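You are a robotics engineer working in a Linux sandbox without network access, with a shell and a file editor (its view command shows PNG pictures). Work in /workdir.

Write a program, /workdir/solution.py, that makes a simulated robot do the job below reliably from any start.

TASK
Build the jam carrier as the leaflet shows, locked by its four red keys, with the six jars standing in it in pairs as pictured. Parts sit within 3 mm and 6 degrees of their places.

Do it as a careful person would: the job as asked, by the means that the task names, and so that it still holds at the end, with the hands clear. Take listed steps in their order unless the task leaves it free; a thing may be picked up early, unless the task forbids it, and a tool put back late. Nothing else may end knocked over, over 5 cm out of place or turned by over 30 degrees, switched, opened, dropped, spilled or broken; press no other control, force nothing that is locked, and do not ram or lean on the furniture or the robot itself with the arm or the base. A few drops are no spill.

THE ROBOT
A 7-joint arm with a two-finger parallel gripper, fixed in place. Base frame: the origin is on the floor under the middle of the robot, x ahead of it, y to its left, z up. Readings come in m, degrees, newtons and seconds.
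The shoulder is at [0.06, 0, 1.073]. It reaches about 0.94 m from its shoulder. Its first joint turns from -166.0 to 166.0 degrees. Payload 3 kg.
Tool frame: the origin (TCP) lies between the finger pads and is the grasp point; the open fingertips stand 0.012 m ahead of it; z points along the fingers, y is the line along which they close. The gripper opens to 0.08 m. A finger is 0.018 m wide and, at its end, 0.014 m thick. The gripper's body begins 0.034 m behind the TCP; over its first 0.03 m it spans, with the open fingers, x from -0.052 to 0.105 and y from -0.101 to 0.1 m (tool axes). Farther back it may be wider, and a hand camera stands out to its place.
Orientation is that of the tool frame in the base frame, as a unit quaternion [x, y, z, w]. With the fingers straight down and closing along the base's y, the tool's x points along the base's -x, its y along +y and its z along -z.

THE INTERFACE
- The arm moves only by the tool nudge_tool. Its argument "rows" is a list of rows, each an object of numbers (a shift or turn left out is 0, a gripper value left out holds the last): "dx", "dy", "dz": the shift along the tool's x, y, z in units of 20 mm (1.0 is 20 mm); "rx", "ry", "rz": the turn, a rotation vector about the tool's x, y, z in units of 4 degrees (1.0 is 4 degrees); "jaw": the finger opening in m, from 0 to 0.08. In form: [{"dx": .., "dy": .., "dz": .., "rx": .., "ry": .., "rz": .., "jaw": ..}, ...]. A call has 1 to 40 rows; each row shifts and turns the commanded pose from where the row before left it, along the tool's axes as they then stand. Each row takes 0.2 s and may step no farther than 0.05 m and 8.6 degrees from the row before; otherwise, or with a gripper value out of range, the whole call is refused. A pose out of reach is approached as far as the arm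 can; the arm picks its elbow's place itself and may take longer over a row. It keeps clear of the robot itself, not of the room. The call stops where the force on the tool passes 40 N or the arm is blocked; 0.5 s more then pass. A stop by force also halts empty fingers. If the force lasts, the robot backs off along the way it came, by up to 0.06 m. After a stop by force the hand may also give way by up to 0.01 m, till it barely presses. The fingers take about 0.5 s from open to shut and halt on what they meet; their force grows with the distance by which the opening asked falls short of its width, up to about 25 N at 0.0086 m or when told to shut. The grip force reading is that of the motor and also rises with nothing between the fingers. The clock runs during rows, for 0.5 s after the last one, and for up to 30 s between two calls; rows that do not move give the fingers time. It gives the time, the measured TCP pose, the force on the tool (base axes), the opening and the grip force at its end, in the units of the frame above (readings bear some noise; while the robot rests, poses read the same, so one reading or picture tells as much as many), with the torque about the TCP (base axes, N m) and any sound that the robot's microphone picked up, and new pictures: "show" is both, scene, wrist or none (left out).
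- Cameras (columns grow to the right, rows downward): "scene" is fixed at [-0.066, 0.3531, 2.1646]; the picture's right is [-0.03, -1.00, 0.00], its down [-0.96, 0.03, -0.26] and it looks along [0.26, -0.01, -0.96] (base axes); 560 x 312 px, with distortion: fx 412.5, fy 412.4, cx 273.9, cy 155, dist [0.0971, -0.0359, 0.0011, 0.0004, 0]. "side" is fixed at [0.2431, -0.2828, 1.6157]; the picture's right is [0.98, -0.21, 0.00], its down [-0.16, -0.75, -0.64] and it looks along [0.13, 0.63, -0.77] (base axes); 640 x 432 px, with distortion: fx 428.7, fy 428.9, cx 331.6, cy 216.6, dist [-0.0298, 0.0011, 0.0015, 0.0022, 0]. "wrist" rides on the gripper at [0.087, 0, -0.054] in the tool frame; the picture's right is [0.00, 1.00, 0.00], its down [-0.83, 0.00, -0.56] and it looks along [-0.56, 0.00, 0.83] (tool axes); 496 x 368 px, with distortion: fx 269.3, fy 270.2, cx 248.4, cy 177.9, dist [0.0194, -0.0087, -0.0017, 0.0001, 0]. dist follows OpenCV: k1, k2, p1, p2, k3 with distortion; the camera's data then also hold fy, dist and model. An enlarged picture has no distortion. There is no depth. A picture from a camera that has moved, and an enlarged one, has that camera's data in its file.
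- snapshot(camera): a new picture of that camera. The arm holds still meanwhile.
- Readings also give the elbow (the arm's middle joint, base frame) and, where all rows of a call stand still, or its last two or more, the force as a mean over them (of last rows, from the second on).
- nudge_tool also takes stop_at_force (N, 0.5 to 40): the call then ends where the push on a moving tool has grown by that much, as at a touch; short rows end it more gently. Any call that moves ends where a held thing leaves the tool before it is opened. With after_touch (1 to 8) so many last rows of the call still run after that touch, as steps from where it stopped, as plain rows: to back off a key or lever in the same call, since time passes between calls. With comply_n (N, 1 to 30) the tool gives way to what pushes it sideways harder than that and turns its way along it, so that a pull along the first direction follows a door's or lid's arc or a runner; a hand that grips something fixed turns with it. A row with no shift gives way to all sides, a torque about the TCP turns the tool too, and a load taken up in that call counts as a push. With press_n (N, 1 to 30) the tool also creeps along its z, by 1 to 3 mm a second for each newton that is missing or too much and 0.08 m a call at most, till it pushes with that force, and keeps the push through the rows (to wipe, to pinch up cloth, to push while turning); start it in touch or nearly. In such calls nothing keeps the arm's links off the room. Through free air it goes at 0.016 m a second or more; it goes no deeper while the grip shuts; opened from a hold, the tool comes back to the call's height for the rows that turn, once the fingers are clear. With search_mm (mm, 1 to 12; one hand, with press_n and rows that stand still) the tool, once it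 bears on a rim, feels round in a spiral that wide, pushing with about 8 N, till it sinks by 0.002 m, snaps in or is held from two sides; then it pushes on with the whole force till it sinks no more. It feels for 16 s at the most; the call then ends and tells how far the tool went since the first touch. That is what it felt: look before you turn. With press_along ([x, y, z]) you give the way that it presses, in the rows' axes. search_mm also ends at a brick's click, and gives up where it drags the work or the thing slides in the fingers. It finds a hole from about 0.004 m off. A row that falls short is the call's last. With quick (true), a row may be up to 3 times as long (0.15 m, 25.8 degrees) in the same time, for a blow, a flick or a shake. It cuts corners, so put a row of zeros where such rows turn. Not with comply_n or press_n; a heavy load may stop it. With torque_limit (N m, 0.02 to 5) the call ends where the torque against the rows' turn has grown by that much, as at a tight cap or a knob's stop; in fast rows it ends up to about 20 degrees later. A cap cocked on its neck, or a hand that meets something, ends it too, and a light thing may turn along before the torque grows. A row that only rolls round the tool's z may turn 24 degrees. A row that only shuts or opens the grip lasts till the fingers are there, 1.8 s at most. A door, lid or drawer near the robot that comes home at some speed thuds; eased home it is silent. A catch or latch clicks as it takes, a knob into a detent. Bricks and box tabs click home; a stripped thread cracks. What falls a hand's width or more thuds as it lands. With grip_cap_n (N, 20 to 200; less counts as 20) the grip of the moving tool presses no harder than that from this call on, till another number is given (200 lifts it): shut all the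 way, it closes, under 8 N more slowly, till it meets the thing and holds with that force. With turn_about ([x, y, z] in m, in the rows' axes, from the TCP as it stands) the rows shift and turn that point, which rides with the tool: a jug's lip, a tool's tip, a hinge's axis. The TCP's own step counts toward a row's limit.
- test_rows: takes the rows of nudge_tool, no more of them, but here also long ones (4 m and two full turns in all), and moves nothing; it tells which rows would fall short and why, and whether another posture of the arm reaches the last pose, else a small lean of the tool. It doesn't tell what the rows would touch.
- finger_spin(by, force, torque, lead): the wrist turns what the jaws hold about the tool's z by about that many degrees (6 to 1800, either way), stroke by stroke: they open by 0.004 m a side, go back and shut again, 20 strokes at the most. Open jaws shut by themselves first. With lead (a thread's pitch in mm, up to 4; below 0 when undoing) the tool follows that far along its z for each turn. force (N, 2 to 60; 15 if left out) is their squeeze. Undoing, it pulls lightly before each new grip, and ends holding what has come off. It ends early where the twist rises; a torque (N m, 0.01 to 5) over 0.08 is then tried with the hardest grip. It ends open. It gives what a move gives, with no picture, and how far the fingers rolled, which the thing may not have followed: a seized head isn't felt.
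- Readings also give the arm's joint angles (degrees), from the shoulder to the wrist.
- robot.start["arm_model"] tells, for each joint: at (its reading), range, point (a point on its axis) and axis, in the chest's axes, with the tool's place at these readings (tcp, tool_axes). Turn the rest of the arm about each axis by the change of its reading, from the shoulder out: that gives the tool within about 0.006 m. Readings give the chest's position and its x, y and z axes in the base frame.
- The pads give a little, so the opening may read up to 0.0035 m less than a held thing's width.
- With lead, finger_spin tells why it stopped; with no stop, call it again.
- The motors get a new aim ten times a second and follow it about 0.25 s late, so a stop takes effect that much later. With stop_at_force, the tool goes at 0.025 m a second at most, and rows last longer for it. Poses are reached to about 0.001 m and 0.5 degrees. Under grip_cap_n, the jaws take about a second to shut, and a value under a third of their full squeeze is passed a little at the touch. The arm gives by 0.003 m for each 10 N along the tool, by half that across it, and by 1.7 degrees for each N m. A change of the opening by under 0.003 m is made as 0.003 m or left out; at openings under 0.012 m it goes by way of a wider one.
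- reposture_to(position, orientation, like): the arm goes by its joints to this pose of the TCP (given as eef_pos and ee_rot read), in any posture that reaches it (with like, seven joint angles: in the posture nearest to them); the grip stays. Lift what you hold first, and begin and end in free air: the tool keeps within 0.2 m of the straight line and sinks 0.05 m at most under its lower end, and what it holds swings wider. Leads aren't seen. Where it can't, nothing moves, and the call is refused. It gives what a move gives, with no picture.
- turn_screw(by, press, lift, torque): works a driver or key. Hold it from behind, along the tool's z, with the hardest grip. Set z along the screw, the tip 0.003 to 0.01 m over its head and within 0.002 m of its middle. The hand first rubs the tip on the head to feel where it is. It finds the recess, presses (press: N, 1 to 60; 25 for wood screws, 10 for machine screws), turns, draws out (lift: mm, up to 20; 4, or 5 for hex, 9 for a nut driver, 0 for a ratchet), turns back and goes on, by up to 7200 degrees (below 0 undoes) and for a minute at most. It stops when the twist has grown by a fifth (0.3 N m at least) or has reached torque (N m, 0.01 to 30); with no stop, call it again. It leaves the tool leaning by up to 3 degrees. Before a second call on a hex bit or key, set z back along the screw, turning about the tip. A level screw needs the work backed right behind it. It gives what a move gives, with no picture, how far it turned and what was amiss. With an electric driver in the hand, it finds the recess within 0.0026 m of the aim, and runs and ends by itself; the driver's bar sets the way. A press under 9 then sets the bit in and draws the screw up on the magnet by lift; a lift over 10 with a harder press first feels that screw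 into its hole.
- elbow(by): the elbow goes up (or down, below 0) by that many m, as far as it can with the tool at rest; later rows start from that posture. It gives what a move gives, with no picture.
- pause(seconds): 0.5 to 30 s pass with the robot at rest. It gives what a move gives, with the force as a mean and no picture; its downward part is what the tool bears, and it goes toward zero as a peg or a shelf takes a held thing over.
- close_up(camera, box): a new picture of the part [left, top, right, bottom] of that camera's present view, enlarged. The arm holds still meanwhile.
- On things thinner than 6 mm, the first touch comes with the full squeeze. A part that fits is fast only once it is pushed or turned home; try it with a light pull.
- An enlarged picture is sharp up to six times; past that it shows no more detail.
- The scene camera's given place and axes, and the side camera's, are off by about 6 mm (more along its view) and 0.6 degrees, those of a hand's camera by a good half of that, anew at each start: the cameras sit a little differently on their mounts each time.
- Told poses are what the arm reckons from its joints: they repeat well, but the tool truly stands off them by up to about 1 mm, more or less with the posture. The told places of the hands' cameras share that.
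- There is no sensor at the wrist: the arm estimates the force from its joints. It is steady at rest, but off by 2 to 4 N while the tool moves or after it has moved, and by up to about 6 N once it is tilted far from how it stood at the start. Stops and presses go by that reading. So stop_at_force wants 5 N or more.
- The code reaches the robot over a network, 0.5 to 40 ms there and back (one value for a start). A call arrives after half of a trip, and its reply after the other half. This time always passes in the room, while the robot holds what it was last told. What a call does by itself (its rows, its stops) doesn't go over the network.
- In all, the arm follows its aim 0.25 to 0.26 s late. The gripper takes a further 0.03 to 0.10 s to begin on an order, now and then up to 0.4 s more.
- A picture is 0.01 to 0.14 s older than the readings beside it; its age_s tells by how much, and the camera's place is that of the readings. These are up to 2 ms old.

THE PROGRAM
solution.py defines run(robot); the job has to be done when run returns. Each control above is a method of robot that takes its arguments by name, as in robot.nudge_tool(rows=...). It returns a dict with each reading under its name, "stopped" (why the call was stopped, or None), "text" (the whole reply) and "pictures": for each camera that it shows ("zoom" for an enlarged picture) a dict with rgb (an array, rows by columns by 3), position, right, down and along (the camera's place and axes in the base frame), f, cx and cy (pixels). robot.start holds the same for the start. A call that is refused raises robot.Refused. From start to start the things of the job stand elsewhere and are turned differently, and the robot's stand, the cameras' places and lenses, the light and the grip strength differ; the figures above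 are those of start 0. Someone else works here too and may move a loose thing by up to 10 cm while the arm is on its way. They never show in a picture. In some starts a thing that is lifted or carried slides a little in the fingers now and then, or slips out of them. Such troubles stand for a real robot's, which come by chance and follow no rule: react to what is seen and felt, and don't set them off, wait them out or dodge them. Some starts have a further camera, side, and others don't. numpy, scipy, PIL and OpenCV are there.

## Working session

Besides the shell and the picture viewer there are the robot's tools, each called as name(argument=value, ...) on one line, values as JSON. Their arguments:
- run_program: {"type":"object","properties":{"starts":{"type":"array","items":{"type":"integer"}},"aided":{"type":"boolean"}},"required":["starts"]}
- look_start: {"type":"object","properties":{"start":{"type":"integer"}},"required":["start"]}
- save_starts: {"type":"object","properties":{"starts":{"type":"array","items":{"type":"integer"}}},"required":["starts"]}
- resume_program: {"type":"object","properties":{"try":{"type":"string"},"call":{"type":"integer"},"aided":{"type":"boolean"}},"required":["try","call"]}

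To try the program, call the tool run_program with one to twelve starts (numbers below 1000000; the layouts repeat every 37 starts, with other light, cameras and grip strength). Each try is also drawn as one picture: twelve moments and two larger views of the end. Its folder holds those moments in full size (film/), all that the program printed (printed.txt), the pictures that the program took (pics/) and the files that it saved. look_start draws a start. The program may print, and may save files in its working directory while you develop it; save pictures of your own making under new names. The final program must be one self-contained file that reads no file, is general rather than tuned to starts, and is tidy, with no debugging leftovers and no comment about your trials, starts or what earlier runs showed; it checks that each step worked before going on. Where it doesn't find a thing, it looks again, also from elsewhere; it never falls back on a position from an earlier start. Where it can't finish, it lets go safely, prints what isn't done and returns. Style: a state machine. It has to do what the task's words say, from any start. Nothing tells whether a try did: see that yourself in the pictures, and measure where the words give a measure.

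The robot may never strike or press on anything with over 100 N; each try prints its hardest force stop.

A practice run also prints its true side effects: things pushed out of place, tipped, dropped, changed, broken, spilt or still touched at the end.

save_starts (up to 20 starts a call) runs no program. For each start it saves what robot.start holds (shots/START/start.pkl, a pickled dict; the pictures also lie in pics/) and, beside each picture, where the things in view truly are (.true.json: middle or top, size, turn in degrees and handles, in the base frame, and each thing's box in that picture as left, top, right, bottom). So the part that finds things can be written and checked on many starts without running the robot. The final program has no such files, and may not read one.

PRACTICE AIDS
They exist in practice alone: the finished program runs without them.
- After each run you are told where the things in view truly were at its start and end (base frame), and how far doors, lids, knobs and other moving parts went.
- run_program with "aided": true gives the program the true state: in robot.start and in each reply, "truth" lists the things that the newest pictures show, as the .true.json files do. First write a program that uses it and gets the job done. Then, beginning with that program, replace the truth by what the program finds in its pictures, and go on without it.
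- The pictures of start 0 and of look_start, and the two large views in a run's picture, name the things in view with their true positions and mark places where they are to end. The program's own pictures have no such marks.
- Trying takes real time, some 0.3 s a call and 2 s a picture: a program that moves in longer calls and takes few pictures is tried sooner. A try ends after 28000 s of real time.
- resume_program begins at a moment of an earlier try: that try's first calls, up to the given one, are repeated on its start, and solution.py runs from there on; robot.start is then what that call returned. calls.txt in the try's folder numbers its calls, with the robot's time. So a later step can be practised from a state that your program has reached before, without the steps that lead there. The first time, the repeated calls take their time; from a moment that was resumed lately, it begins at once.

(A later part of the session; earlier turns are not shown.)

```bash
cd /workdir; cat src/c_arm.py src/d_world.py
```

```text
# ---------------------------------------------------------------- the arm

DOWN = pose(np.diag([-1.0, 1.0, -1.0]))
CAMERA = shift(86.7, 0, -53.8) @ spin(Y, -34.2) @ spin(Z, 90)


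class Trouble(Exception):
    """A step has not gone as it should; `lost` is a thing that has to be found again."""

    def __init__(self, message, lost=None):
        super().__init__(message)
        self.lost = lost


class Kinematics:
    def __init__(self, start):
        model = start['arm_model']
        chest = pose(np.array(start['chest axes']).T, np.array(start['chest position']) * 1000)
        self.at, self.range = np.array(model['at']), np.array(model['range'])
        self.points = apply(chest, np.array(model['point']) * 1000)
        self.axes = unit(np.array(model['axis']) @ chest[:3, :3].T)
        self.tool = chest @ pose(Rotation.from_matrix(np.array(model['tool_axes']).T).as_matrix(), np.array(model['tcp']) * 1000)
        self.shoulder = self.points[0]

    def forward(self, q):
        """For rows of joint angles: the tool's poses, and the points and axes of the joints."""
        turns = Rotation.from_rotvec((np.radians(q - self.at)[..., None] * self.axes).reshape(-1, 3))
        links = np.tile(np.eye(4), (len(q), 7, 1, 1))
        links[..., :3, :3] = turns.as_matrix().reshape(len(q), 7, 3, 3)
        links[..., :3, 3] = self.points - (links[..., :3, :3] @ self.points[..., None])[..., 0]
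        for k in range(1, 7):
            links[:, k] = links[:, k - 1] @ links[:, k]
        points = (links[..., :3, :3] @ self.points[..., None])[..., 0] + links[..., :3, 3]
        return links[:, 6] @ self.tool, points, (links[..., :3, :3] @ self.axes[..., None])[..., 0]

    def solve(self, poses):
        """Joint angles for some tool poses, and the degrees each has to spare (below 0: out of reach).

        The elbow stays up unless a joint comes near its limit.
        """
        poses = np.array(poses)
        q, spare = self.settle(poses, self._guess(poses, 0.0))
        for swivel in (30.0, -30.0, 55.0, -55.0):
            tight = np.flatnonzero((spare < 12) & (q[:, 3] > 42))
            if len(tight):
                other, more = self.settle(poses[tight], self._guess(poses[tight], swivel))
                more -= abs(swivel) / 20
                better = more > spare[tight]
                q[tight[better]], spare[tight[better]] = other[better], more[better]
        return q, spare

    def _guess(self, poses, swivel):
        wrist = poses[:, :3, 3] - 200 * poses[:, :3, 2] - self.shoulder
        q = np.tile([0.0, 15, swivel, 110, 0, 55, 0], (len(poses), 1))
        q[:, 0] = heading(wrist.T) - swivel
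        twist = self.forward(q)[0][:, :3, :3].transpose(0, 2, 1) @ poses[:, :3, :3]
        roll = np.degrees(np.arctan2(twist[:, 1, 0] - twist[:, 0, 1], twist[:, 0, 0] + twist[:, 1, 1]))
        q[:, 6] = roll * np.sign(self.axes[6] @ self.tool[:3, 2])
        return q

    def settle(self, poses, q):
        """Like solve, but from given joint angles and keeping the elbow's swivel."""
        poses, q = np.array(poses), np.array(q, float)
        swivel, middle = q[:, 2].copy(), self.range[6].mean()
        for _ in range(24):
            tool, points, axes = self.forward(q)
            turn = Rotation.from_matrix(poses[:, :3, :3] @ tool[:, :3, :3].transpose(0, 2, 1)).as_rotvec()
            error = np.c_[(poses - tool)[:, :3, 3] / 300, turn, np.radians(swivel - q[:, 2])]
            J = np.concatenate([np.cross(axes, tool[:, None, :3, 3] - points) / 300, axes,
                                np.broadcast_to(np.eye(7)[2][:, None], (len(q), 7, 1))], 2)
            step = np.degrees(np.linalg.solve(J @ J.transpose(0, 2, 1) + 1e-3 * np.eye(7), J @ error[..., None])[..., 0])
            q += step * np.minimum(1, 25 / np.abs(step).max(1, keepdims=True).clip(1e-9))
            q[:, 3] = q[:, 3].clip(28, 179)
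        q[:, 4], q[:, 6] = wrap(q[:, 4]), middle + wrap(q[:, 6] - middle)
        spare = np.minimum(q - self.range[:, 0], self.range[:, 1] - q).min(1)
        spare = np.minimum(spare, q[:, 3] - 30)
        return q, np.where(np.abs(error[:, :6]).max(1) < 0.003, spare, -99.0)


@functools.lru_cache
def hand_blocks(gap):
    """The hand as boxes: their frames in the tool's frame, and their half sizes."""
    def block(x0, x1, y0, y1, z0, z1):
        return shift((x0 + x1) / 2, (y0 + y1) / 2, (z0 + z1) / 2), np.array([x1 - x0, y1 - y0, z1 - z0]) / 2

    blocks = [block(-21, 21, -102, 102, -50, -34), block(-30, 30, -102, 102, -102, -50),
              block(-52, -28, -19, 19, -87, -45), block(-45, 45, -45, 45, -240, -102), block(-35, 35, -95, 0, -175, -110),
              block(-12, 12, 0, 102, -118, -102), (CAMERA @ shift(0, 0, -6), np.array([14.0, 14.0, 16.0])),
              (shift(56, 0, -79) @ spin(Y, -22), np.array([38.0, 8.0, 8.0]))]
    for turn in (spin(Z, 0), spin(Z, 180)):
        for x, y0, y1, z0, z1 in ((9, 0, 14, -7, 12), (10.5, 6, 21, -16, -7), (10.5, 11, 27, -34, -16)):
            frame, half = block(-x, x, gap / 2 + y0, gap / 2 + y1, z0, z1)
            blocks.append((turn @ frame, half))
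    return np.array([frame for frame, _ in blocks]), np.array([half for _, half in blocks])


def box_distance(points, half):
    d = np.abs(points) - half
    return np.linalg.norm(d.clip(0), axis=-1) + d.max(-1).clip(None, 0)


class Obstacles:
    """The table and the things on it, to be kept clear of."""
    FAR = 30.0

    def __init__(self, bodies, table):
        self.table = table
        points = np.vstack([np.empty((0, 3))] + [apply(T, shape.cloud) for shape, T in bodies])
        self.points = points[points[:, 2] > table + 4].astype(np.float32)

    def clearance(self, tool, gap, load=None):
        """How near the hand, and a load given as shape and pose in the hand, comes to anything."""
        frames, halves = hand_blocks(round(gap))
        if load is not None:
            shape, within = load
            frames = np.vstack([frames, [within @ shift(*shape.middle)]])
            halves = np.vstack([halves, (shape.high - shape.low) / 2])
        frames = tool @ frames
        extents = (np.abs(frames[:, :3, :3]) @ halves[..., None])[..., 0]
        lows, highs = frames[:, :3, 3] - extents, frames[:, :3, 3] + extents
        least = min(self.FAR, lows[:, 2].min() - self.table)
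        points = self._within(self.points, lows.min(0) - least, highs.max(0) + least) if least > 0 else []
        for frame, half, low, high in zip(frames, halves, lows, highs) if len(points) else ():
            near = self._within(points, low - max(least, 0), high + max(least, 0))
            if len(near):
                least = min(least, box_distance(apply(inv(frame), near), half).min())
        return least

    def arm_clearance(self, joints):
        """How near the wrist and the forearm come to anything."""
        balls = np.linspace(joints[5], joints[3], 6)[:4]
        near = self._within(self.points, balls.min(0) - 100, balls.max(0) + 100)
        least = np.linalg.norm(near[::3, None] - balls, axis=2).min() if len(near) else np.inf
        return min(least, balls[:, 2].min() - self.table) - 70

    @staticmethod
    def _within(points, low, high):
        for k in (2, 0, 1):
            points = points[(points[:, k] > low[k]) & (points[:, k] < high[k])]
        return points


class Arm:
    """Moves the tool through poses and takes pictures."""

    def __init__(self, robot):
        self.robot = robot
        self.kinematics = Kinematics(robot.start)
        self.mount, self.grey = CAMERA, (0.0, 0.0)
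        self._read(robot.start)
        self.aim, self.drift, self.jaw = self.tool, 0.5, self.gap

    def _read(self, reply):
        self.tool = pose(Rotation.from_quat(reply['ee_rot']).as_matrix(), np.array(reply['eef_pos']) * 1000)
        self.joints, self.gap = np.array(reply['joint angles']), reply['finger_gap'] * 1000
        self.force, self.stopped = np.array(reply['wrist_force']), reply['stopped']
        return reply

    def _row(self, step):
        row = dict(zip(('dx', 'dy', 'dz', 'rx', 'ry', 'rz'), (six_of(step) / (20, 20, 20, 4, 4, 4)).tolist()))
        return dict(row, jaw=float(np.clip(self.jaw, 0, 80)) / 1000)

    def move(self, *poses, speed=200.0, feel=None, free=True):
        """Goes straight from pose to pose; tells whether it got to the end.

        With `feel` it stops at a push of so many newtons. `free` says that nothing should bear on the tool.
        """
        path = [self.aim]
        for goal in poses:
            start = path[-1]
            distance, angle = apart(start, goal)
            count = int(max(distance / speed, angle / min(38.0, 0.5 * speed + 3)) * 5) + 1
            path += [between(start, goal, (k + 1) / count) for k in range(count)]
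        options = {} if feel is None else dict(stop_at_force=float(feel))
        for first in range(0, len(path) - 1, 40):
            part = path[first:first + 41]
            self._read(self.robot.nudge_tool(rows=[self._row(inv(a) @ b) for a, b in zip(part, part[1:])], **options))
            self.aim = part[-1]
            distance, angle = apart(self.aim, self.tool)
            if self.stopped or distance > 12 or angle > 5:
                self.aim, self.drift = self.tool, 0.5
                return False
        if free and poses:
            trust = 1.0 if apart(self.aim, self.tool)[0] > 2.5 else self.drift ** 2 / (self.drift ** 2 + 0.3 ** 2)
            self.aim = between(self.aim, self.tool, trust)
            self.drift = 0.3 if trust == 1.0 else max(self.drift * np.sqrt(1 - trust), 0.13)
        return True

    def follow(self, ascent, sweep, descent):
        """Goes along a route. Its middle part is given by joint angles, which are kept to where the posture matters."""
        across = list(self.kinematics.forward(sweep[1:])[0])
        change = np.abs(sweep[-1] - sweep[0])
        if change[2] < 25 and np.abs(sweep[:, 4]).max() < 75:
            return self.move(*ascent, *across[-1::-2][::-1], *descent)
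        stops = np.linspace(0, len(across), int(np.max(change / (35, 35, 40, 50, 80, 70, 130))) + 2).round().astype(int)
        return self.move(*ascent) and all(self._repose(across[a:b], sweep[b]) for a, b in zip(stops, stops[1:])) \
            and self.move(*descent)

    def _repose(self, poses, joints):
        """Goes by the joints to the last of the poses, or through all of them if the robot refuses that."""
        try:
            self._read(self.robot.reposture_to(position=(poses[-1][:3, 3] / 1000).tolist(), like=joints.tolist(),
                                               orientation=Rotation.from_matrix(poses[-1][:3, :3]).as_quat().tolist()))
        except self.robot.Refused:
            return self.move(*poses)
        self.aim, self.drift = self.tool, 0.5
        return not self.stopped

    def open(self, gap):
        self.jaw = gap
        self._read(self.robot.nudge_tool(rows=[self._row(np.eye(4))]))

    def picture(self, points=None, most=5.0):
        """A picture from the hand camera, enlarged as far as it still shows these points."""
        whole = self.robot.start['pictures']['wrist']
        size = np.array(whole['rgb'].shape[1::-1])
        data = None
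        if points is not None:
            seen = apply(inv(self.tool @ self.mount), points)
            pixels = np.clip(seen[:, :2] / seen[:, 2:].clip(1) * whole['f'] + (whole['cx'], whole['cy']), 0, size)
            share = max(np.max((np.ptp(pixels, axis=0) + 16) / size), 1 / most)
            if share < 0.8:
                corner = np.clip((pixels.min(0) + pixels.max(0) - share * size) / 2, 0, size - share * size)
                window = np.r_[corner, corner + share * size].tolist()
                data = self.robot.close_up(camera='wrist', box=window)['pictures']['zoom']
        if data is None:
            data = self.robot.snapshot(camera='wrist')['pictures']['wrist']
        return Picture(data, self.tool, self.mount, fingers(self.tool, self.gap), self.grey)


# ---------------------------------------------------------------- the things

UPRIGHT = np.eye(4)
BOTH_WAYS = (UPRIGHT, spin(Z, 180))


def grasp(x, z, lean=0.0, back=0.0):
    """The tool's pose on a part, closing along the part's y. A positive lean lifts the camera."""
    return shift(x, 0, z) @ DOWN @ spin(Y, lean) @ shift(0, 0, -back)


class Kind:
    """A sort of thing: how it looks, how it may rest, its grasps with their costs, and the hand's span round it."""

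    def __init__(self, name, shape, colour, count=1, width=0, jaw=0, grasps=(), period=180, rests=(UPRIGHT,),
                 sight=None, span=(0, 0)):
        self.name, self.shape, self.colour, self.count, self.sight = name, shape, colour, count, sight or shape
        self.width, self.jaw, self.grasps, self.period, self.rests = width, jaw, list(grasps), period, rests
        self.reach = np.array([(x, y, 0) for x in (-1, 0, 1) for y in (-1, 0, 1)]) * np.r_[span, 0]
        self.turns = [spin(Z, a) for a in range(0, 360, max(period, 10))]


KEY_RESTS = (UPRIGHT, shift(0, 0, 8) @ spin(Y, 90), shift(0, 0, 8) @ spin(X, 90), shift(0, 0, 38) @ spin(X, 180))
KEY_GRASPS = [(cost, grasp(x, z, lean)) for cost, x, z, lean in (
    (0, -5, 34, 0), (0.3, -6, 35, -20), (0.5, -8, 38, -41), (0.5, -10, 38, -38), (1, -10.5, 38, -42), (1, 0, 41, 0),
    (1, 3, 35, 25), (1.5, 8, 37, 45), (1, -10, 33, -60), (1, -8, 30, -75), (1.5, -7, 30, -90), (2, 10, 33, 60), (2, 7, 30, 90))]
KEY_REGRIPS = [(cost + 1, spin(Z, 90) @ hold) for cost, hold in KEY_GRASPS + [(2, grasp(-9.5, 8, -118))]]

CARRIER_FLOOR = Kind('floor', FLOOR, 'wood', 1, 48, 66, [(0, grasp(x, 20)) for x in (-111, 111)])
CARRIER_END = Kind('end', END, 'wood', 2, 10, 26,
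                   [(abs(lean) / 8, grasp(0, 152, lean)) for lean in (0, 10, -10, 20, -20, 30, -30, 45, -45, 60, -60)])
CARRIER_SIDE = Kind('side', SIDE, 'green', 2, 8, 22,
                    [(abs(x + 33) / 20 + abs(lean) / 8, grasp(x, 38, lean)) for x in (-33, -10, 15) for lean in (0, 15, -15)])
LONG_DIVIDER = Kind('long divider', LONG, 'wood', 1, 4, 18, [(abs(x - 22) / 4, grasp(x, 35)) for x in (20, 22, 24)])
SHORT_DIVIDER = Kind('short divider', SHORT, 'wood', 2, 4, 18,
                     [(0, grasp(x, 39, lean)) for x in (35, 38, 41) for lean in (38, 42, 46, 50)])
HANDLE_BAR = Kind('bar', BAR, 'wood', 1, 20, 38, [(abs(lean + 18) / 10, grasp(-20, 15, lean, abs(lean) / 10)) for lean in (-18, -10, 0, 15, 30)],
                  span=(55, 105))
RED_KEY = Kind('key', KEY, 'red', 4, 16, 28, KEY_GRASPS, rests=KEY_RESTS, span=(50, 50))
JARS = [Kind(name + ' jar', JAR, colour, 2, 46, 60,
             [(abs(lean) / 15, grasp(0, 71, lean, abs(lean) / 20)) for lean in (0, 8, 15, -15, 22, 30, -30, 45, -45)],
             period=1, sight=LID)
        for name, colour in (('damson', 'purple'), ('quince', 'yellow'), ('tomato', 'red'))]
RACK_OF_ENDS = Kind('rack of the ends', END_RACK, 'wood')
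RACK_OF_SIDES = Kind('rack of the sides', SIDE_RACK, 'wood')
KEY_BLOCK = Kind('key block', BLOCK, 'wood')
STANDING_LEAFLET = Kind('leaflet', LEAFLET, 'paper', period=360)
KINDS = [CARRIER_FLOOR, RACK_OF_SIDES, RACK_OF_ENDS, *JARS, KEY_BLOCK, HANDLE_BAR, STANDING_LEAFLET, RED_KEY]
RACKED = {RACK_OF_ENDS: [(CARRIER_END, 0, -25), (CARRIER_END, 0, 25)],
          RACK_OF_SIDES: [(CARRIER_SIDE, 0, 20), (CARRIER_SIDE, 0, 60), (LONG_DIVIDER, 0, -20),
                          (SHORT_DIVIDER, -71, -60), (SHORT_DIVIDER, 71, -60)]}


class Thing:
    """`seat` is the pose in the carrier, once the thing is built in."""

    def __init__(self, kind, T):
        self.kind, self.shape, self.pose, self.seat = kind, kind.shape, T, None

    @property
    def middle(self):
        return apply(self.pose, self.shape.middle)

    @property
    def corners(self):
        return apply(self.pose, self.shape.corners)

    @property
    def level_frame(self):
        """A frame at the thing's middle with z up and x along the thing."""
        along = self.pose[:3, 0] if abs(self.pose[2, 0]) < 0.7 else self.pose[:3, 2]
        return shift(*self.middle) @ spin(Z, heading(along))


class World:
    """What is known of the things on the table."""

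    def __init__(self, table):
        self.table, self.things = table, []
        self.floor = self.outline = None

    def of(self, kind):
        return [t for t in self.things if t.kind is kind]

    def built(self):
        return [t for t in self.things if t.seat is not None]

    def bodies(self, *but):
        return [(t.shape, t.pose) for t in self.things if t not in but]

    def known(self, *but):
        return [(t.shape, t.pose, t.kind.colour) for t in self.things if t not in but]

    def obstacles(self, *but):
        return Obstacles(self.bodies(*but), self.table)

    def add(self, kind, T):
        thing = Thing(kind, T)
        self.things.append(thing)
        self.things += [Thing(part, T @ shift(x, y, 8)) for part, x, y in RACKED.get(kind, ())]
        if kind is CARRIER_FLOOR:
            self.floor, thing.seat = thing, UPRIGHT
        return thing

    def place_carrier(self, T):
        for thing in self.built():
            thing.pose = T @ thing.seat

    def inside(self, points):
        """How far each point is within the part of the table that is known to be there."""
        return -(points[..., :2] @ self.outline[:, :2].T + self.outline[:, 2]).max(-1)


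def calibrate(pictures, floor):
    """The hand camera's true mount and the floor's pose, from the floor's edges and those of the finger pads."""
    still = copy.copy(pictures[0])
    still.rgb, still.maps = np.median([p.rgb for p in pictures], 0), {}
    still.tool, still.camera, still.in_front = np.eye(4), CAMERA, []
    sightings = []
    for picture in pictures + [still]:
        shape, guess, slack = (PADS, UPRIGHT, (4, 4, 4, 0.3, 0.3, 0.3)) if picture is still else (FLOOR, floor, (5, 5, 6, 1, 1, 1))
        fit = Fit(shape, guess, [picture], slack)
        if fit.support > 0.4 and fit.seen > 20:
            edges = Edges(picture, shape, fit.pose, spacing=2.0 if picture is still else 4.0).read()
            found, merit = edges.match(np.zeros(edges.count), 0.5)
            sightings.append((edges, found, np.sqrt(merit * (3 if picture is still else 1))))
    slack = np.array([4, 4, 6, 0.4, 0.4, 0.4, 20, 20, 20, 0.01, 0.01, 10])

    def misses(x):
        out = [x / slack]
        for edges, found, weight in sightings:
            edges.picture.camera = edges.picture.tool @ CAMERA @ motion(x[:6])
            out.append(weight * (edges.predicted(UPRIGHT if edges.picture is still else floor @ motion(x[6:])) - found))
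        return np.concatenate(out)

    best = np.zeros(12)
    for _ in range(4):
        miss, J = slopes(lambda d: misses(best + d), 12)
        best = best - np.linalg.lstsq(J, miss, rcond=None)[0]
    return CAMERA @ motion(best[:6]), floor @ motion(best[6:])


def table_grey(pictures):
    """The colour cast of the camera, from the grey table that fills most of its view."""
    chroma = np.vstack([p.chroma()[::4, ::4].reshape(-1, 2) + p.grey for p in pictures])
    grey = np.zeros(2)
    for reach in (0.2, 0.1, 0.06):
        grey = np.median(chroma[np.linalg.norm(chroma - grey, axis=1) < reach], 0)
    return tuple(grey)


def recognise(kind, pictures, known, middle, radius):
    """The likeliest pose of a thing of that kind on a patch of the table, or None."""
    def search(shape, colour, where=middle, reach=radius, least=0.45):
        period = kind.period if len(kind.rests) == 1 else 360
        patch, fits = Search(pictures, colour, known, where, reach), []
        for most in (2, 4, 8):
            if not any(fit.merit > least + 0.15 for fit in fits):
                fits += [fit for fit in patch.best(shape, kind.rests, period, most) if fit.support > least / 2]
        best = max(fits, key=lambda fit: fit.merit, default=None)
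        return best.pose if best and best.merit > least else None

    if kind is RACK_OF_ENDS:
        return search(RACKED_ENDS, 'wood')
    if kind is RACK_OF_SIDES:
        plate = search(RACK_PLATE, 'brown', least=0.1)
        sides = None if plate is None else search(RACKED_SIDES, 'green', plate[:3, 3], 120, 0.3)
        return None if sides is None else min(sides, sides @ shift(0, 80) @ spin(Z, 180), key=lambda T: apart(T, plate)[0])
    return search(kind.shape, kind.colour, least=0.2 if kind in JARS else 0.45)
```

```bash
cd /workdir; cat src/e_plan.py; cat exp/devtail.py; cat tools/build.py tools/brief.sh tools/show.py tools/st.py
```

```text
# ---------------------------------------------------------------- planning

HOVER = 100.0
MOVABLE = {RED_KEY: 2.0, HANDLE_BAR: 4.0, **{jar: 2.0 for jar in JARS}}
# The room that building needs, in the carrier's frame: half length, half width and the height that may stand there.
ROOM = ((160, 90, 0), (255, 25, 0), (195, 115, 48), (130, 175, 85))
LATE_ROOM = ((140, 90, 0), (130, 175, 85))
FLOOR_ROOM = ((131, 28, 0), (94, 72, 0))
CARRIER_ROOM = ((125, 84, 0),)
BAR_REGRIP = grasp(71, 17)
KEY_TOOL, DIVIDER_TOOL = grasp(-116.5, 46, -41), spin(Z, 90) @ grasp(35, 71, 48)


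class Step:
    """A part to be built in. Each goal is a seat in the carrier and the pose at which the part is lowered."""

    def __init__(self, kind, method, seats, away=0.0, proud=0.0, turns=None, room=LATE_ROOM, askew=UPRIGHT, within=2.6):
        self.kind, self.method, self.room, self.askew, self.within = kind, method, room, askew, within
        self.goals = [(end @ seat @ turn, end @ shift(-away, 0, proud) @ seat @ turn)
                      for end, seat in seats for turn in turns or kind.turns]


def leaflet_steps():
    def pair(kind, method, seat, **options):
        return [Step(kind, method, [(end, seat)], **options) for end in BOTH_WAYS]

    return (pair(CARRIER_END, 'slide_on', shift(-95) @ spin(Z, 90), away=47, room=ROOM)
            + pair(RED_KEY, 'drop_key', shift(-108.5, 0, 4), proud=4, turns=[UPRIGHT], room=ROOM)
            + pair(CARRIER_SIDE, 'hang_side', shift(0, 64, 24))
            + [Step(LONG_DIVIDER, 'set_divider', [(UPRIGHT, shift(0, 0, 18))], askew=spin(Z, 14))]
            + pair(SHORT_DIVIDER, 'cross_divider', shift(30.4, 0, 24) @ spin(Z, 90), proud=8)
            + [Step(JARS[k], 'stand_jar', [(UPRIGHT, shift(61 * (k - 1), y, 24))], within=5) for k in (1, 0, 2) for y in (-32, 32)]
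            + [Step(HANDLE_BAR, 'thread_bar', [(end, shift(-95, 0, 128)) for end in BOTH_WAYS], away=148, turns=[UPRIGHT], within=8),
               Step(HANDLE_BAR, 'push_bar', [(end, shift(0, 0, 128)) for end in BOTH_WAYS], turns=[UPRIGHT], within=4)]
            + pair(RED_KEY, 'pin_bar', shift(-108.5, 0, 124), proud=3, turns=[UPRIGHT]))


class Move:
    """A thing, the grasp on it and where it is lowered: in the carrier for a step, else on the table."""

    def __init__(self, thing, turn, hold, entry, method, step=None, seat=None):
        self.thing, self.turn, self.hold = thing, turn, hold
        self.entry, self.method, self.step, self.seat = entry, method, step, seat


def intrusion(points, T, room):
    """How deep each point reaches into the room of a carrier standing at T."""
    x, y, z = np.moveaxis(np.abs(apply(inv(T), points)), -1, 0)
    return np.max([np.where(z >= height, np.minimum(length - x, width - y), -99) for length, width, height in room], 0)


class Planner:
    def __init__(self, world, kinematics):
        self.world, self.kinematics = world, kinematics
        self.lean_strains = {}
        self.site, self.room, self.lane = None, ROOM, []

    def costs(self, tools, gap, obstacles, rises=(0, 15, 40, 70, HOVER), least=0.8):
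        """For each pose of the tool, what it costs to come down to it; infinite where it can't."""
        q, spare = self.kinematics.solve(tools)
        above, spare_above = self.kinematics.solve([shifted(T, rises[-1] * Z) for T in tools])
        spare = np.where(np.abs(above - q)[:, 4:].max(1) < 50, np.minimum(spare, spare_above), -1)
        joints = self.kinematics.forward(q)[1]
        costs = np.full(len(tools), np.inf)
        for k in np.flatnonzero(spare > 2):
            room = obstacles.arm_clearance(joints[k])
            for rise in rises:
                if room > least:
                    room = min(room, obstacles.clearance(shifted(tools[k], rise * Z), gap))
            if room > least:
                costs[k] = max(8 - room, 0) ** 2 / 8 + max(14 - spare[k], 0) ** 2 / 40
        return costs

    def narrow(self, holds, poses, gap, obstacles):
        """Keeps the holds (cost, grasp, ...) that work on a part at one of the poses, and appends its number."""
        if not holds:
            return []
        costs = self.costs([T @ hold[1] for hold in holds for T in poses], gap, obstacles).reshape(len(holds), -1)
        return sorted(((hold[0] + cost.min(), *hold[1:], cost.argmin()) for hold, cost in zip(holds, costs)
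                       if cost.min() < np.inf), key=lambda hold: hold[0])

    def picks(self, holds, kind, T, obstacles):
        return self.narrow(holds, [T @ turn for turn in kind.turns], kind.jaw, obstacles)

    def next_move(self, step, may_drag):
        """What to do next toward a step: clear the site, drag the floor there, regrip the part or build it in."""
        world = self.world
        self.site, hold = self.best_site() if may_drag else (world.floor.pose, None)
        self.room, path = step.room, [] if hold is None else self.drag_path(self.site)
        self.lane = [apply(T, FLOOR.cloud[::5]) for T in path]
        for thing in self.movable():
            points = apply(thing.pose, thing.shape.cloud)
            depths = [intrusion(points, self.site, self.room).max() - (0 if may_drag else 8)]
            if may_drag:
                depths += [intrusion(apply(thing.pose, thing.kind.reach), self.site, CARRIER_ROOM).max()]
                depths += [intrusion(points, T, FLOOR_ROOM).max() for T in path[1:]]
            if max(depths) > 0:
                move = self.aside(thing) or self.make_room(thing)
                if move or hold is not None:
                    return move
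        return self.build(step) if hold is None else Move(world.floor, UPRIGHT, hold, self.site, 'drag')

    def movable(self):
        return [t for t in self.world.things if t.kind in MOVABLE and t.seat is None]

    def build(self, step):
        world, kind = self.world, step.kind
        if step.method == 'push_bar':
            bar = world.of(kind)[0]
            seat, entry = min(step.goals, key=lambda goal: apart(world.floor.pose @ goal[0], bar.pose)[1])
            return Move(bar, UPRIGHT, BAR_REGRIP, entry, step.method, step, seat)
        loose = [t for t in world.of(kind) if t.seat is None]
        arrivals = self.narrow(kind.grasps, [world.floor.pose @ entry for _, entry in step.goals], kind.width + 4,
                               world.obstacles(*loose))
        options = [(cost + np.linalg.norm(thing.middle - self.kinematics.shoulder) / 100, thing, hold, goal, turn)
                   for thing in loose
                   for cost, hold, goal, turn in self.picks(arrivals, kind, thing.pose, world.obstacles())[:1]]
        if options:
            _, thing, hold, goal, turn = min(options, key=lambda option: option[0])
            seat, entry = step.goals[goal]
            return Move(thing, kind.turns[turn], hold, entry, step.method, step, seat)
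        loose.sort(key=lambda t: -t.pose[2, 2])
        for attempt, thing in itertools.product((self.aside, self.make_room), loose if arrivals else ()):
            move = attempt(thing, arrivals)
            if move:
                return move
        return None

    def grid(self, pitch):
        """Places on the table within easy reach."""
        span = np.arange(-760, 761, pitch)
        places = np.array([(x, y, 0) for x in span for y in span if 330 < np.hypot(x, y) < 750], float)
        places += np.r_[self.kinematics.shoulder[:2], self.world.table]
        return places[self.world.inside(places) > 0]

    def spots(self, thing, rest, avoid):
        """Poses on free parts of the table, outside the room of the site, the roomiest first."""
        world = self.world
        others = np.vstack([apply(T, shape.cloud[::3]) for shape, T in world.bodies(thing)] + self.lane + list(avoid))
        tree = cKDTree(others[:, :2])
        places = self.grid(25)
        places = places[tree.query(places[:, :2])[0] > 25]
        centred = shift(*-apply(rest, thing.shape.middle)[:2]) @ rest
        outline = apply(centred, thing.shape.cloud[::9])
        ranked = []
        for yaw in range(0, 360 if thing.kind is RED_KEY else thing.kind.period, 30):
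            points = apply(spin(Z, yaw), outline) + places[:, None]
            room = tree.query(points[..., :2])[0].min(1)
            reach = apply(spin(Z, yaw) @ centred, thing.kind.reach) + places[:, None]
            depth = np.maximum(intrusion(points, self.site, self.room).max(1), intrusion(reach, self.site, CARRIER_ROOM).max(1))
            free = (room > 14) & (depth < -8) & (world.inside(points).min(1) > -10)
            cost = 0.05 * np.linalg.norm(places - thing.middle, axis=1) - np.minimum(room, 90)
            ranked += [(cost[k], shift(*places[k]) @ spin(Z, yaw) @ centred) for k in np.flatnonzero(free)]
        return [T for _, T in sorted(ranked, key=lambda spot: spot[0])][:150]

    def aside(self, thing, onward=None, avoid=(), ignoring=()):
        """A move that sets a thing on a free spot, from where one of the holds `onward` can take it.

        A key that can't be stood up in one move is laid down first.
        """
        world, kind = self.world, thing.kind
        picks = self.picks(kind.grasps + (KEY_REGRIPS if kind is RED_KEY else []), kind, thing.pose, world.obstacles(*ignoring))
        obstacles, bare, gap = world.obstacles(thing, *ignoring), Obstacles([], 0), kind.width + 10
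        for rest in kind.rests[:3 if onward is None or thing.pose[2, 2] < -0.5 else 1]:
            holds = [hold for hold in picks if any(bare.clearance(rest @ turn @ hold[1], gap) > 1.5 for turn in BOTH_WAYS)]
            for spot in self.spots(thing, rest, avoid) if holds else ():
                if rest is UPRIGHT and onward is not None and not self.picks(onward[:8], kind, spot, obstacles):
                    continue
                for _, hold, turn, end in self.narrow(holds[:8], [spot @ T for T in kind.turns], gap, obstacles)[:1]:
                    return Move(thing, kind.turns[turn], hold, spot @ kind.turns[end], 'set_down')
        return None

    def make_room(self, thing, onward=None):
        """A move that takes away something that keeps the hand from this thing."""
        near = sorted((t for t in self.movable() if t is not thing),
                      key=lambda t: np.linalg.norm(apply(t.pose, t.shape.cloud) - thing.middle, axis=1).min())[:4]
        ring = np.array([thing.middle + r * level(a) for r in (50, 100) for a in range(0, 360, 20)])
        for group in [g for size in (1, 2, 3) for g in itertools.combinations(near, size)]:
            for blocker in group if self.aside(thing, onward, ignoring=group) else ():
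                move = self.aside(blocker, avoid=[ring])
                if move:
                    return move
        return None

    def best_site(self):
        """Where to build: the floor's pose there, and the grasp that drags it there if it has to move."""
        world, floor = self.world, self.world.floor
        things = [t for t in world.things if t is not floor and t.kind is not CARRIER_END]
        clouds = [np.vstack([apply(t.pose, t.shape.rim[::14, :3]), t.corners]) for t in things]
        points, first = np.vstack(clouds), np.cumsum([0] + [len(c) for c in clouds[:-1]])
        reaches = np.vstack([apply(t.pose, t.kind.reach) for t in things])
        prices = np.array([MOVABLE.get(t.kind, 1000.0) for t in things])
        feet = np.array([(x, y, 0) for x in (-150, 150) for y in (-80, 80)])

        def price(depths):
            return np.where(depths > 0, prices, 0.3 * np.clip(1 + depths / 15, 0, 1)).sum()

        def depths_in(T):
            return np.maximum(np.maximum.reduceat(intrusion(points, T, ROOM), first),
                              intrusion(reaches, T, CARRIER_ROOM).reshape(len(things), -1).max(1))

        sites = [floor.pose] + [shift(*place) @ spin(Z, heading(floor.pose[:3, 0]) + turn)
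                                for place in self.grid(20) if np.linalg.norm(place - floor.pose[:3, 3]) < 280
                                for turn in range(-130, 131, 10)]
        sites = [T for T in sites if T is floor.pose or world.inside(apply(T, feet)).min() > -15]
        costs = np.array([price(depths_in(T)) + (0 if T is floor.pose else 1.5 + np.dot(apart(T, floor.pose), (0.005, 0.012)))
                          for T in sites])
        fixed = world.obstacles(floor, *[t for t in world.things if t.kind in MOVABLE or t.kind is CARRIER_END])
        best = (np.inf, floor.pose, None)
        for k in np.argsort(costs):
            T = sites[k]
            if costs[k] >= min(best[0], 500):
                break
            cost = costs[k] + self.lean_strain(T)
            cost += self.strain(T, fixed) if cost < best[0] else 0
            if cost >= best[0]:
                continue
            if T is floor.pose:
                best = (cost, T, None)
                continue
            path = self.drag_path(T)
            swept = np.max([intrusion(points, step, FLOOR_ROOM) for step in path[1:]], 0)
            depths = np.maximum(depths_in(T), np.maximum.reduceat(swept, first))
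            cost += price(depths) - price(depths_in(T))
            obstacles = world.obstacles(floor, *[t for t, depth in zip(things, depths) if depth > 0])
            for hold in [g @ turn for _, g in CARRIER_FLOOR.grasps for turn in BOTH_WAYS] if cost < best[0] else ():
                tools = [step @ hold for step in path]
                if np.ptp(self.kinematics.solve(tools)[0][:, 6]) < 180:
                    strain = self.costs(tools, CARRIER_FLOOR.jaw, obstacles, rises=(0, 40, HOVER), least=4).max()
                    best = min(best, (cost + strain / 4, T, hold), key=lambda site: site[0])
        return best[1:]

    def drag_path(self, site):
        """The floor's poses from where it lies to a site."""
        start = self.world.floor.pose
        way, turn = site[:3, 3] - start[:3, 3], wrap(heading(site[:3, 0]) - heading(start[:3, 0]))
        return [shifted(start, share * way) @ spin(Z, share * turn) for share in np.linspace(0, 1, 9)]

    def lean_strain(self, site):
        """What it costs the arm to lean in to the keys and dividers; it only depends on the site's reach and turn."""
        outward = (site[:3, 3] - self.kinematics.shoulder) * (1, 1, 0)
        reach, turn = 15 * round(np.linalg.norm(outward) / 15), 5 * round(wrap(heading(site[:3, 0]) - heading(outward), 180) / 5)
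        if (reach, turn) not in self.lean_strains:
            T = shift(self.kinematics.shoulder[0] + reach, self.kinematics.shoulder[1], self.world.table) @ spin(Z, turn)
            tools = [T @ end @ tool for tool in (KEY_TOOL, DIVIDER_TOOL) for end in BOTH_WAYS]
            costs = self.costs(tools, 20, Obstacles([], self.world.table - 10), (0, HOVER))
            flips = np.abs(self.kinematics.solve(tools)[0][:, [2, 4]]) @ (0.02, 0.01)
            self.lean_strains[reach, turn] = (costs + flips)[:2].sum() + (costs + flips)[2:].min()
        return self.lean_strains[reach, turn]

    def strain(self, site, obstacles):
        """What the poses cost that leave the arm the least choice."""
        keys = [site @ end @ KEY_TOOL for end in BOTH_WAYS]
        sides = [site @ end @ shift(0, 64, 24) @ turn @ grasp(-33, 38) for end in BOTH_WAYS for turn in BOTH_WAYS]
        ends = [site @ end @ shift(-142, 0, 0) @ spin(Z, a) @ grasp(0, 152) for end in BOTH_WAYS for a in (90, -90)]
        bars = [site @ end @ shift(x, 0, 128) @ grasp(-20, 15) for end in BOTH_WAYS for x in (-245, 90)]
        costs = self.costs(keys + sides + ends + bars, 20, obstacles)
        for k in (10, 12):
            if obstacles.clearance(bars[k - 10], 20, (BAR, inv(grasp(-20, 15)))) < 15:
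                costs[k] = np.inf
        return 0.2 * costs[:2].sum() + costs[2:10].reshape(4, 2).min(1).sum() + costs[10:].reshape(2, 2).max(1).min()

    def view(self, target, distance, azimuths, elevations, gap, thing=None):
        """The first of these views on a place that the arm can take, unless a later one shows much more of the thing."""
        tools = [shift(*target) @ spin(Z, azimuth) @ DOWN @ spin(Y, elevation - 55.8) @ shift(*-apply(CAMERA, distance * Z))
                 for azimuth in azimuths for elevation in elevations]
        costs = self.costs(tools, gap, self.world.obstacles(), rises=(0,), least=15)
        tools = [tool for tool, cost in zip(tools, costs) if cost < 1]
        if thing is None or not tools:
            return tools[0] if tools else None
        points = apply(thing.pose, thing.shape.skin[::3])
        hidden = np.array([hidden_by(self.world.bodies(thing), points, (tool @ CAMERA)[:3, 3]).mean() for tool in tools])
        return tools[np.argmax(hidden < hidden.min() + 0.15)]

    def route(self, start, joints, goal, gap, obstacles, load=None):
        """A way from start to goal that is clear of everything and as low as may be, or None.

        It has poses that lead up, joint angles that lead across, and poses that lead down.
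        """
        def room(T):
            return obstacles.clearance(T, gap, load)

        kinematics = self.kinematics
        arrival = kinematics.solve([goal])[0][0]
        for rise in (None, 0, 40, 90, 150, 220, 300):
            height = max(start[2, 3], goal[2, 3]) + (rise or 0)
            (up, first), (over, last) = [self.lifted(T, q, T[2, 3] if rise is None else height)
                                         for T, q in ((start, joints), (goal, arrival))]
            ascent, sweep, descent = self.line(start, up), self.sweep(first, last), self.line(over, goal)
            across, arms = kinematics.forward(sweep[1:])[:2]
            if all(room(T) > min(room(end) - 1.5, 20) for end, leg in ((start, ascent), (goal, descent)) for T in leg) \
                    and all(room(T) > 22 and obstacles.arm_clearance(arm) > 5 for T, arm in zip(across, arms)):
                return ascent[-1::-2][::-1], sweep, descent[-1::-2][::-1]
        return None

    def lifted(self, T, joints, height):
        """The pose raised to a height and drawn in as far as the arm's reach asks, with its joint angles."""
        inward = unit((self.kinematics.shoulder - T[:3, 3]) * (1, 1, 0))
        tools = [shifted(T, (height - T[2, 3]) * Z + drawn * inward) for drawn in range(0, 300, 20)]
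        q, spare = self.kinematics.settle(tools, [joints] * len(tools))
        best = np.argmax(spare > min(spare.max(), 0) - 4)
        return tools[best], q[best]

    @staticmethod
    def line(start, goal):
        count = int(np.ceil(apart(start, goal)[0] / 19 - 0.001))
        return [between(start, goal, (k + 1) / count) for k in range(count)]

    def sweep(self, first, last):
        """Even steps of the joints, each a small one for the tool."""
        dense = self.kinematics.forward(np.linspace(first, last, 60))[0]
        steps = np.array([apart(a, b) for a, b in zip(dense, dense[1:])])
        return np.linspace(first, last, int(np.max(steps / (19, 3.7)) * len(steps)) + 2)


# ================================================================ development only
import pickle, base64, sys, time, traceback, zlib
from PIL import Image as _Image
np.set_printoptions(precision=1, suppress=True, linewidth=220)
_LOG = []
_D = dict(calls=0, pics=0, last=None, clock=0)
def log(*a):
    with open('log.txt', 'a') as f: f.write(' '.join(' '.join(str(x) for x in a).split(' ') if a[0] == 'PRINT' else ' '.join(str(x) for x in a).split()).replace('[ ', '[').replace(' ]', ']') + '\n')
_print = print
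def print(*a):
    log('PRINT', *a); _print(*a)
class _Robot:
    def __init__(s, r): s.r = r; s.start = r.start; s.Refused = r.Refused
    def __getattr__(s, n):
        f = getattr(s.r, n)
        def g(**k):
            _D['calls'] += 1
            try: r = f(**k)
            except s.Refused as e: log('   REFUSED', n, str(e)[:300], k.get('like')); raise
            r = r; _D['last'] = r; _D['clock'] = r.get('clock') or _D['clock']
            if r.get('stopped'): log('   STOP', n, r['stopped'], '|', r['text'][:300].replace('\n', ' '))
            snd = [l for l in r['text'].split('\n') if 'sound' in l.lower() or 'hear' in l.lower()]
            if snd: log('   SOUND', snd)
            return r
        return g
_NAMES = {id(v): k for k, v in list(globals().items()) if isinstance(v, Shape)}
_pic = Arm.picture
def _picture(self, *a, **k):
    p = _pic(self, *a, **k); _D['pics'] += 1; p.n = _D['pics']; p.drawn = []
    _D.setdefault('all', []).append(p)
    pickle.dump(dict(rgb=p.rgb.clip(0, 255).round().astype(np.uint8), f=p.f, c=p.c, tool=p.tool, camera=p.camera, gap=self.gap, grey=self.grey, truth=_D['last'].get('truth')), open('p%03d.pkl' % p.n, 'wb'))
    return p
Arm.picture = _picture
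_fit = Fit.__init__
def _fit_init(self, shape, guess, pictures, slack, *a, **k):
    _fit(self, shape, guess, pictures, slack, *a, **k)
    who = sys._getframe(1).f_code.co_name
    if who not in ('best', 'calibrate'):
        log('   fit', who, _NAMES.get(id(shape), 'group'), [getattr(p, 'n', 0) for p in pictures], 'six', self.six, 'sup %.2f n %d' % (self.support, self.seen))
        with open('fits.pkl', 'ab') as f:
            pickle.dump(dict(who=who, shape=_NAMES.get(id(shape)) or [(_NAMES[id(s)], T) for s, T in shape.bodies], guess=guess, pose=self.pose, slack=slack, frame=self.frame, colour=self.colour,
                             pics=[getattr(p, 'n', 0) for p in pictures], others=[(_NAMES[id(s)], T) for s, T in self.others]), f)
Fit.__init__ = _fit_init
_mv = Arm.move
def _move(self, *poses, **k):
    ok = _mv(self, *poses, **k)
    if poses and (not ok or not k.get('free', True) or k.get('feel')):
        d = (self.tool[:3, 3] - poses[-1][:3, 3]); job = _D['job']
        R = job.world.floor.pose[:3, :3] if job.world.floor else np.eye(3)
        extra = ''
        if job.held is not None and job.move.step: extra = 'part-seat %s' % six_of(shift(*-job.move.seat[:3,3]) @ job.in_carrier() @ inv(pose(job.move.seat[:3,:3])))
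        log('   move', sys._getframe(1).f_code.co_name, ok, 'err', d @ R, 'ang %.2f' % apart(self.tool, poses[-1])[1], 'F', self.force @ R, 'gap %.1f' % self.gap, extra)
    return ok
Arm.move = _move
_seated = Job.seated
def _seated2(self, thing, seat, fit, within):
    ok = _seated(self, thing, seat, fit, within)
    M = shift(*apply(seat, thing.shape.middle))
    log('   RESULT', thing.kind.name, ok, six_of(inv(M) @ inv(self.world.floor.pose) @ fit.pose @ inv(seat) @ M), 'sup %.2f n %d' % (fit.support, fit.seen))
    return ok
Job.seated = _seated2
_tinit = Trouble.__init__
def _tinit2(self, m, lost=None): _tinit(self, m, lost); log('   TROUBLE', m[:150], 'call', _D['calls'], 'pic', _D['pics'])
Trouble.__init__ = _tinit2
_expect = Job.expect
def _expect2(self, T, within):
    log('   expect %.1f of %.1f' % (misfit(self.move.thing.shape, self.in_carrier(), T), within), six_of(shift(*-T[:3,3]) @ self.in_carrier() @ inv(pose(T[:3,:3])))); return _expect(self, T, within)
Job.expect = _expect2
def _dump(job):
    kinds = {v.name: v for v in list(globals().values()) + JARS if isinstance(v, Kind)}
    w = job.world
    return dict(table=w.table, outline=w.outline, things=[(t.kind.name, t.pose, t.seat) for t in w.things], mount=job.arm.mount, grey=job.arm.grey, aim=job.arm.aim, jaw=job.arm.jaw,
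                left=[job._all.index(s) for s in job.steps], may_drag=job.may_drag, calls=_D['calls'], pics=_D['pics'], start={k: v for k, v in _D['start'].items() if k in ('arm_model', 'chest axes', 'chest position')},
                cams={n: {k: (v if k != 'rgb' else v.shape) for k, v in c.items()} for n, c in _D['start']['pictures'].items()})
def _load(robot, d):
    kinds = {v.name: v for v in list(globals().values()) + JARS if isinstance(v, Kind)}
    robot.start = dict(robot.start, **d['start'])
    robot.start['pictures'] = {n: dict(c, rgb=np.zeros(c['rgb'], np.uint8)) for n, c in d['cams'].items()}
    job = Job(robot); w = job.world; w.table, w.outline = d['table'], d['outline']
    for n, T, seat in d['things']:
        t = Thing(kinds[n], T); t.seat = seat; w.things.append(t)
    w.floor = w.of(CARRIER_FLOOR)[0]
    job.arm.mount, job.arm.grey, job.arm.aim, job.arm.jaw, job.may_drag = d['mount'], d['grey'], d['aim'], d['jaw'], d['may_drag']
    job._all = list(job.steps); job.steps = [job._all[k] for k in d['left']]
    _D['calls'], _D['pics'] = d['calls'], d['pics']
    return job
def _wrap(name):
    f = getattr(Job, name)
    def g(self):
        if name == 'choose':
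            pickle.dump(_dump(self), open('state_%04d.pkl' % _D['calls'], 'wb'))
            if STOP_LEFT is not None and len(self.steps) <= STOP_LEFT: log('dev stop'); return None
        t = time.process_time(); m = self.move
        log('==', name, (m.thing.kind.name if m and name != 'choose' else 'left %d' % len(self.steps)), 'call', _D['calls'], 't', _D['clock'], 'q', self.arm.joints.round())
        return f(self)
    g.__name__ = name
    setattr(Job, name, g)
for _n in STATES:
    if hasattr(Job, _n): _wrap(_n)
def run(robot):
    robot = _Robot(robot)
    try:
        if RESUME:
            job = _load(robot, pickle.loads(zlib.decompress(base64.b64decode(RESUME)))); first = job.choose
        else:
            job = Job(robot); job._all = list(job.steps); first = job.survey
        _D['job'] = job; _D['start'] = robot.start
        job.run(first)
    except Exception:
        print(traceback.format_exc()[-1200:])
    pickle.dump(_dump(job), open('state_end.pkl', 'wb'))
    _print('steps left', len(job.steps), 'troubles', open('log.txt').read().count('TROUBLE'))
"""build.py [final] [stop=N] [resume=runs/NNN_startS/state_XXXX.pkl]"""
import sys,glob,base64,zlib
a=dict(x.split('=') if '=' in x else (x,1) for x in sys.argv[1:])
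src=''.join(open(f).read() for f in sorted(glob.glob('/workdir/src/*.py')))
if 'final' not in a:
    res=base64.b64encode(zlib.compress(open(a['resume'],'rb').read())).decode() if 'resume' in a else ''
    src+=f"\n\nRESUME={res!r}\nSTOP_LEFT={a.get('stop')}\nSTATES='survey choose locate grip lift pin_bar carry drag set_down slide_on drop_key hang_side set_divider cross_divider stand_jar thread_bar push_bar release verify press recover search inspect give_up'.split()\n"+open('/workdir/exp/devtail.py').read()
    if 'extra' in a: src+=open(a['extra']).read()
open('/workdir/solution.py','w').write(src); compile(src,'s','exec')
#!/bin/bash
# brief.sh RUNDIR : troubles, results, stops
grep -E "TROUBLE|RESULT|STOP|REFUSED|SOUND|PRINT|expect|== choose" $1/log.txt | sed 's/ q \[.*//; s/the commanded pose.*//; s/the force on the tool/F/' | cut -c1-${2:-150}
"""show.py RUNDIR n1 n2 ... : pictures with the last fits drawn (cyan) ; suffix r = raw"""
import sys; sys.path.insert(0,'/workdir/tools')
from dev import *
def getpic(d,n):
    r=load(f'{d}/p{n:03d}.pkl'); p=Picture(dict(rgb=r['rgb'],f=r['f'][0],fy=r['f'][1],cx=r['c'][0],cy=r['c'][1]),r['tool'],inv(r['tool'])@r['camera'],fingers(r['tool'],r['gap']),r['grey'])
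    p.rgb=r['rgb'].astype(np.float32); p.truth=r.get('truth'); p.gap=r['gap']; return p
def getfits(d):
    out=[]; f=open(f'{d}/fits.pkl','rb')
    while True:
        try: x=pickle.load(f)
        except EOFError: return out
        x['shape']=getattr(core,x['shape']) if isinstance(x['shape'],str) else Group([(getattr(core,n),T) for n,T in x['shape']])
        x['others']=[(getattr(core,n),T) for n,T in x['others']]; out.append(x)
if __name__=='__main__':
    ims=[];labs=[]; cols=3; sc=1
    for a in sys.argv[1:]:
        if a.startswith('runs'): d=a; F=getfits(d) if os.path.exists(d+'/fits.pkl') else []; continue
        if a.startswith('c'): cols=int(a[1:]); continue
        if a.startswith('x'): sc=float(a[1:]); continue
        n=int(a.rstrip('r')); p=getpic(d,n); im=cv2.resize(p.rgb.astype(np.uint8),None,fx=sc,fy=sc,interpolation=cv2.INTER_CUBIC)
        for x in F if not a.endswith('r') else ():
            if n in x['pics'] and (n==x['pics'][-1] or x['who'] in('measure','see_carrier','check')):
                e=Edges(p,x['shape'],x['pose'],x['others'],spacing=5.0)
                for q in e.pixels: cv2.circle(im,tuple(((q+0.5)*sc*16-8).astype(int)),11,(0,255,255) if x['who']=='see_carrier' else (255,0,255) if x['colour']!='red' else (255,255,0),-1,cv2.LINE_AA,4)
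        ims.append(im[::-1,::-1].copy()); labs.append(f'{d[5:]} {n}')
    mont(ims,'/workdir/pics/m.png',min(cols,len(ims)),labels=labs)
"""offline: job from a saved state"""
import sys; sys.path.insert(0,'/workdir/tools')
from show import *
KN={v.name:v for v in list(vars(core).values())+JARS if isinstance(v,Kind)}
def state(path):
    d=load(path); w=World(d['table']); w.outline=d['outline']
    for n,T,seat in d['things']:
        t=Thing(KN[n],T); t.seat=seat; w.things.append(t)
    w.floor=(w.of(CARRIER_FLOOR) or [None])[0]
    kin=Kinematics(d['start']); steps=leaflet_steps()
    return d,w,kin,Planner(w,kin),[steps[k] for k in d['left']]
```

```bash
cd /workdir; sed -n 1,200p runs/016_start3/log.txt | cut -c1-170 | grep -n -A22 "== locate end" | head -50; python tools/show.py runs/016_start3 20 21 22 23 24 25 c3
```

```text
16:== locate end call 45 t 96.3 q [-10. 14. -1. 118. 0. 48. -45.]
17-fit sight END [21] six [-8. 7.1 -0.5 -0.2 -0.3 -0.5] sup 0.94 n 162
18-fit sight END [21, 22] six [-1.1 0.5 -0.2 0.2 -0.4 0.3] sup 0.80 n 340
19-== grip end call 51 t 103.4 q [8. 37. 14. 86. -10. 57. -64.]
20-move grip True err [-0.4 0.2 0.2] ang 0.17 F [0.9 -0.3 2.] gap 25.6
21-== lift end call 53 t 106.1 q [8. 39. 14. 87. -11. 54. -64.]
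22-== carry end call 55 t 108.1 q [8. 33. 15. 83. -9. 65. -66.]
23-fit see_held END [23] six [1.4 -0.1 -0.9 -0.1 0.3 0.] sup 0.04 n 211
24-fit see_held END [23] six [2.9 -0.1 -1.6 -0.1 -0.8 0.] sup 0.05 n 211
25-fit see_held END [23] six [39.5 -0.4 6.5 0.1 21.1 -0.2] sup 0.12 n 178
26-== slide_on end call 57 t 111.2 q [5. 15. 2. 110. -1. 56. -7.]
27-fit see_held END [24] six [-0.2 -0.1 -0.5 -0.1 0.3 -0.] sup 0.04 n 208
28-fit see_held END [24] six [-6.4 -0. 1.8 0. 0.7 -0.] sup 0.05 n 192
29-fit see_held END [24] six [2.8 0. 18.4 -0. -8.5 0.] sup 0.06 n 170
30-fit see_carrier group [24] six [1.4 -6.7 1.7 0.1 -0.1 -0.1] sup 0.62 n 242
31-move go True err [-0.5 0.2 -0.1] ang 0.18 F [1.4 -0.6 -0.5] gap 9.6 part-seat [-47.5 0.4 -1.1 0.1 0. 0.2]
32-fit see_held END [25] six [0.2 0. -0.5 -0.1 0. 0.] sup 0.05 n 211
33-fit see_held END [25] six [2.7 0. 4.7 -0. -1.1 0.] sup 0.07 n 196
34-fit see_held END [25] six [4.2 -0. 20.6 0. -11. -0.] sup 0.08 n 169
35-fit see_carrier group [25] six [-1.5 -2.7 2.6 0.3 -0.1 0.1] sup 0.69 n 196
36-move slide True err [-0.4 -0.3 0.5] ang 0.08 F [1.1 -0.1 0.3] gap 9.3 part-seat [-40.4 -0.3 -0.8 -0.1 -0.1 0.1]
37-move slide True err [-0.2 0.5 0.4] ang 0.14 F [-0.1 -0.4 1.4] gap 9.3 part-seat [-24.2 0.2 -0.9 -0.3 -0. 0.1]
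38-fit see_held END [26] six [0.1 -0.1 -0.5 0.1 -0. -0.] sup 0.05 n 194
```

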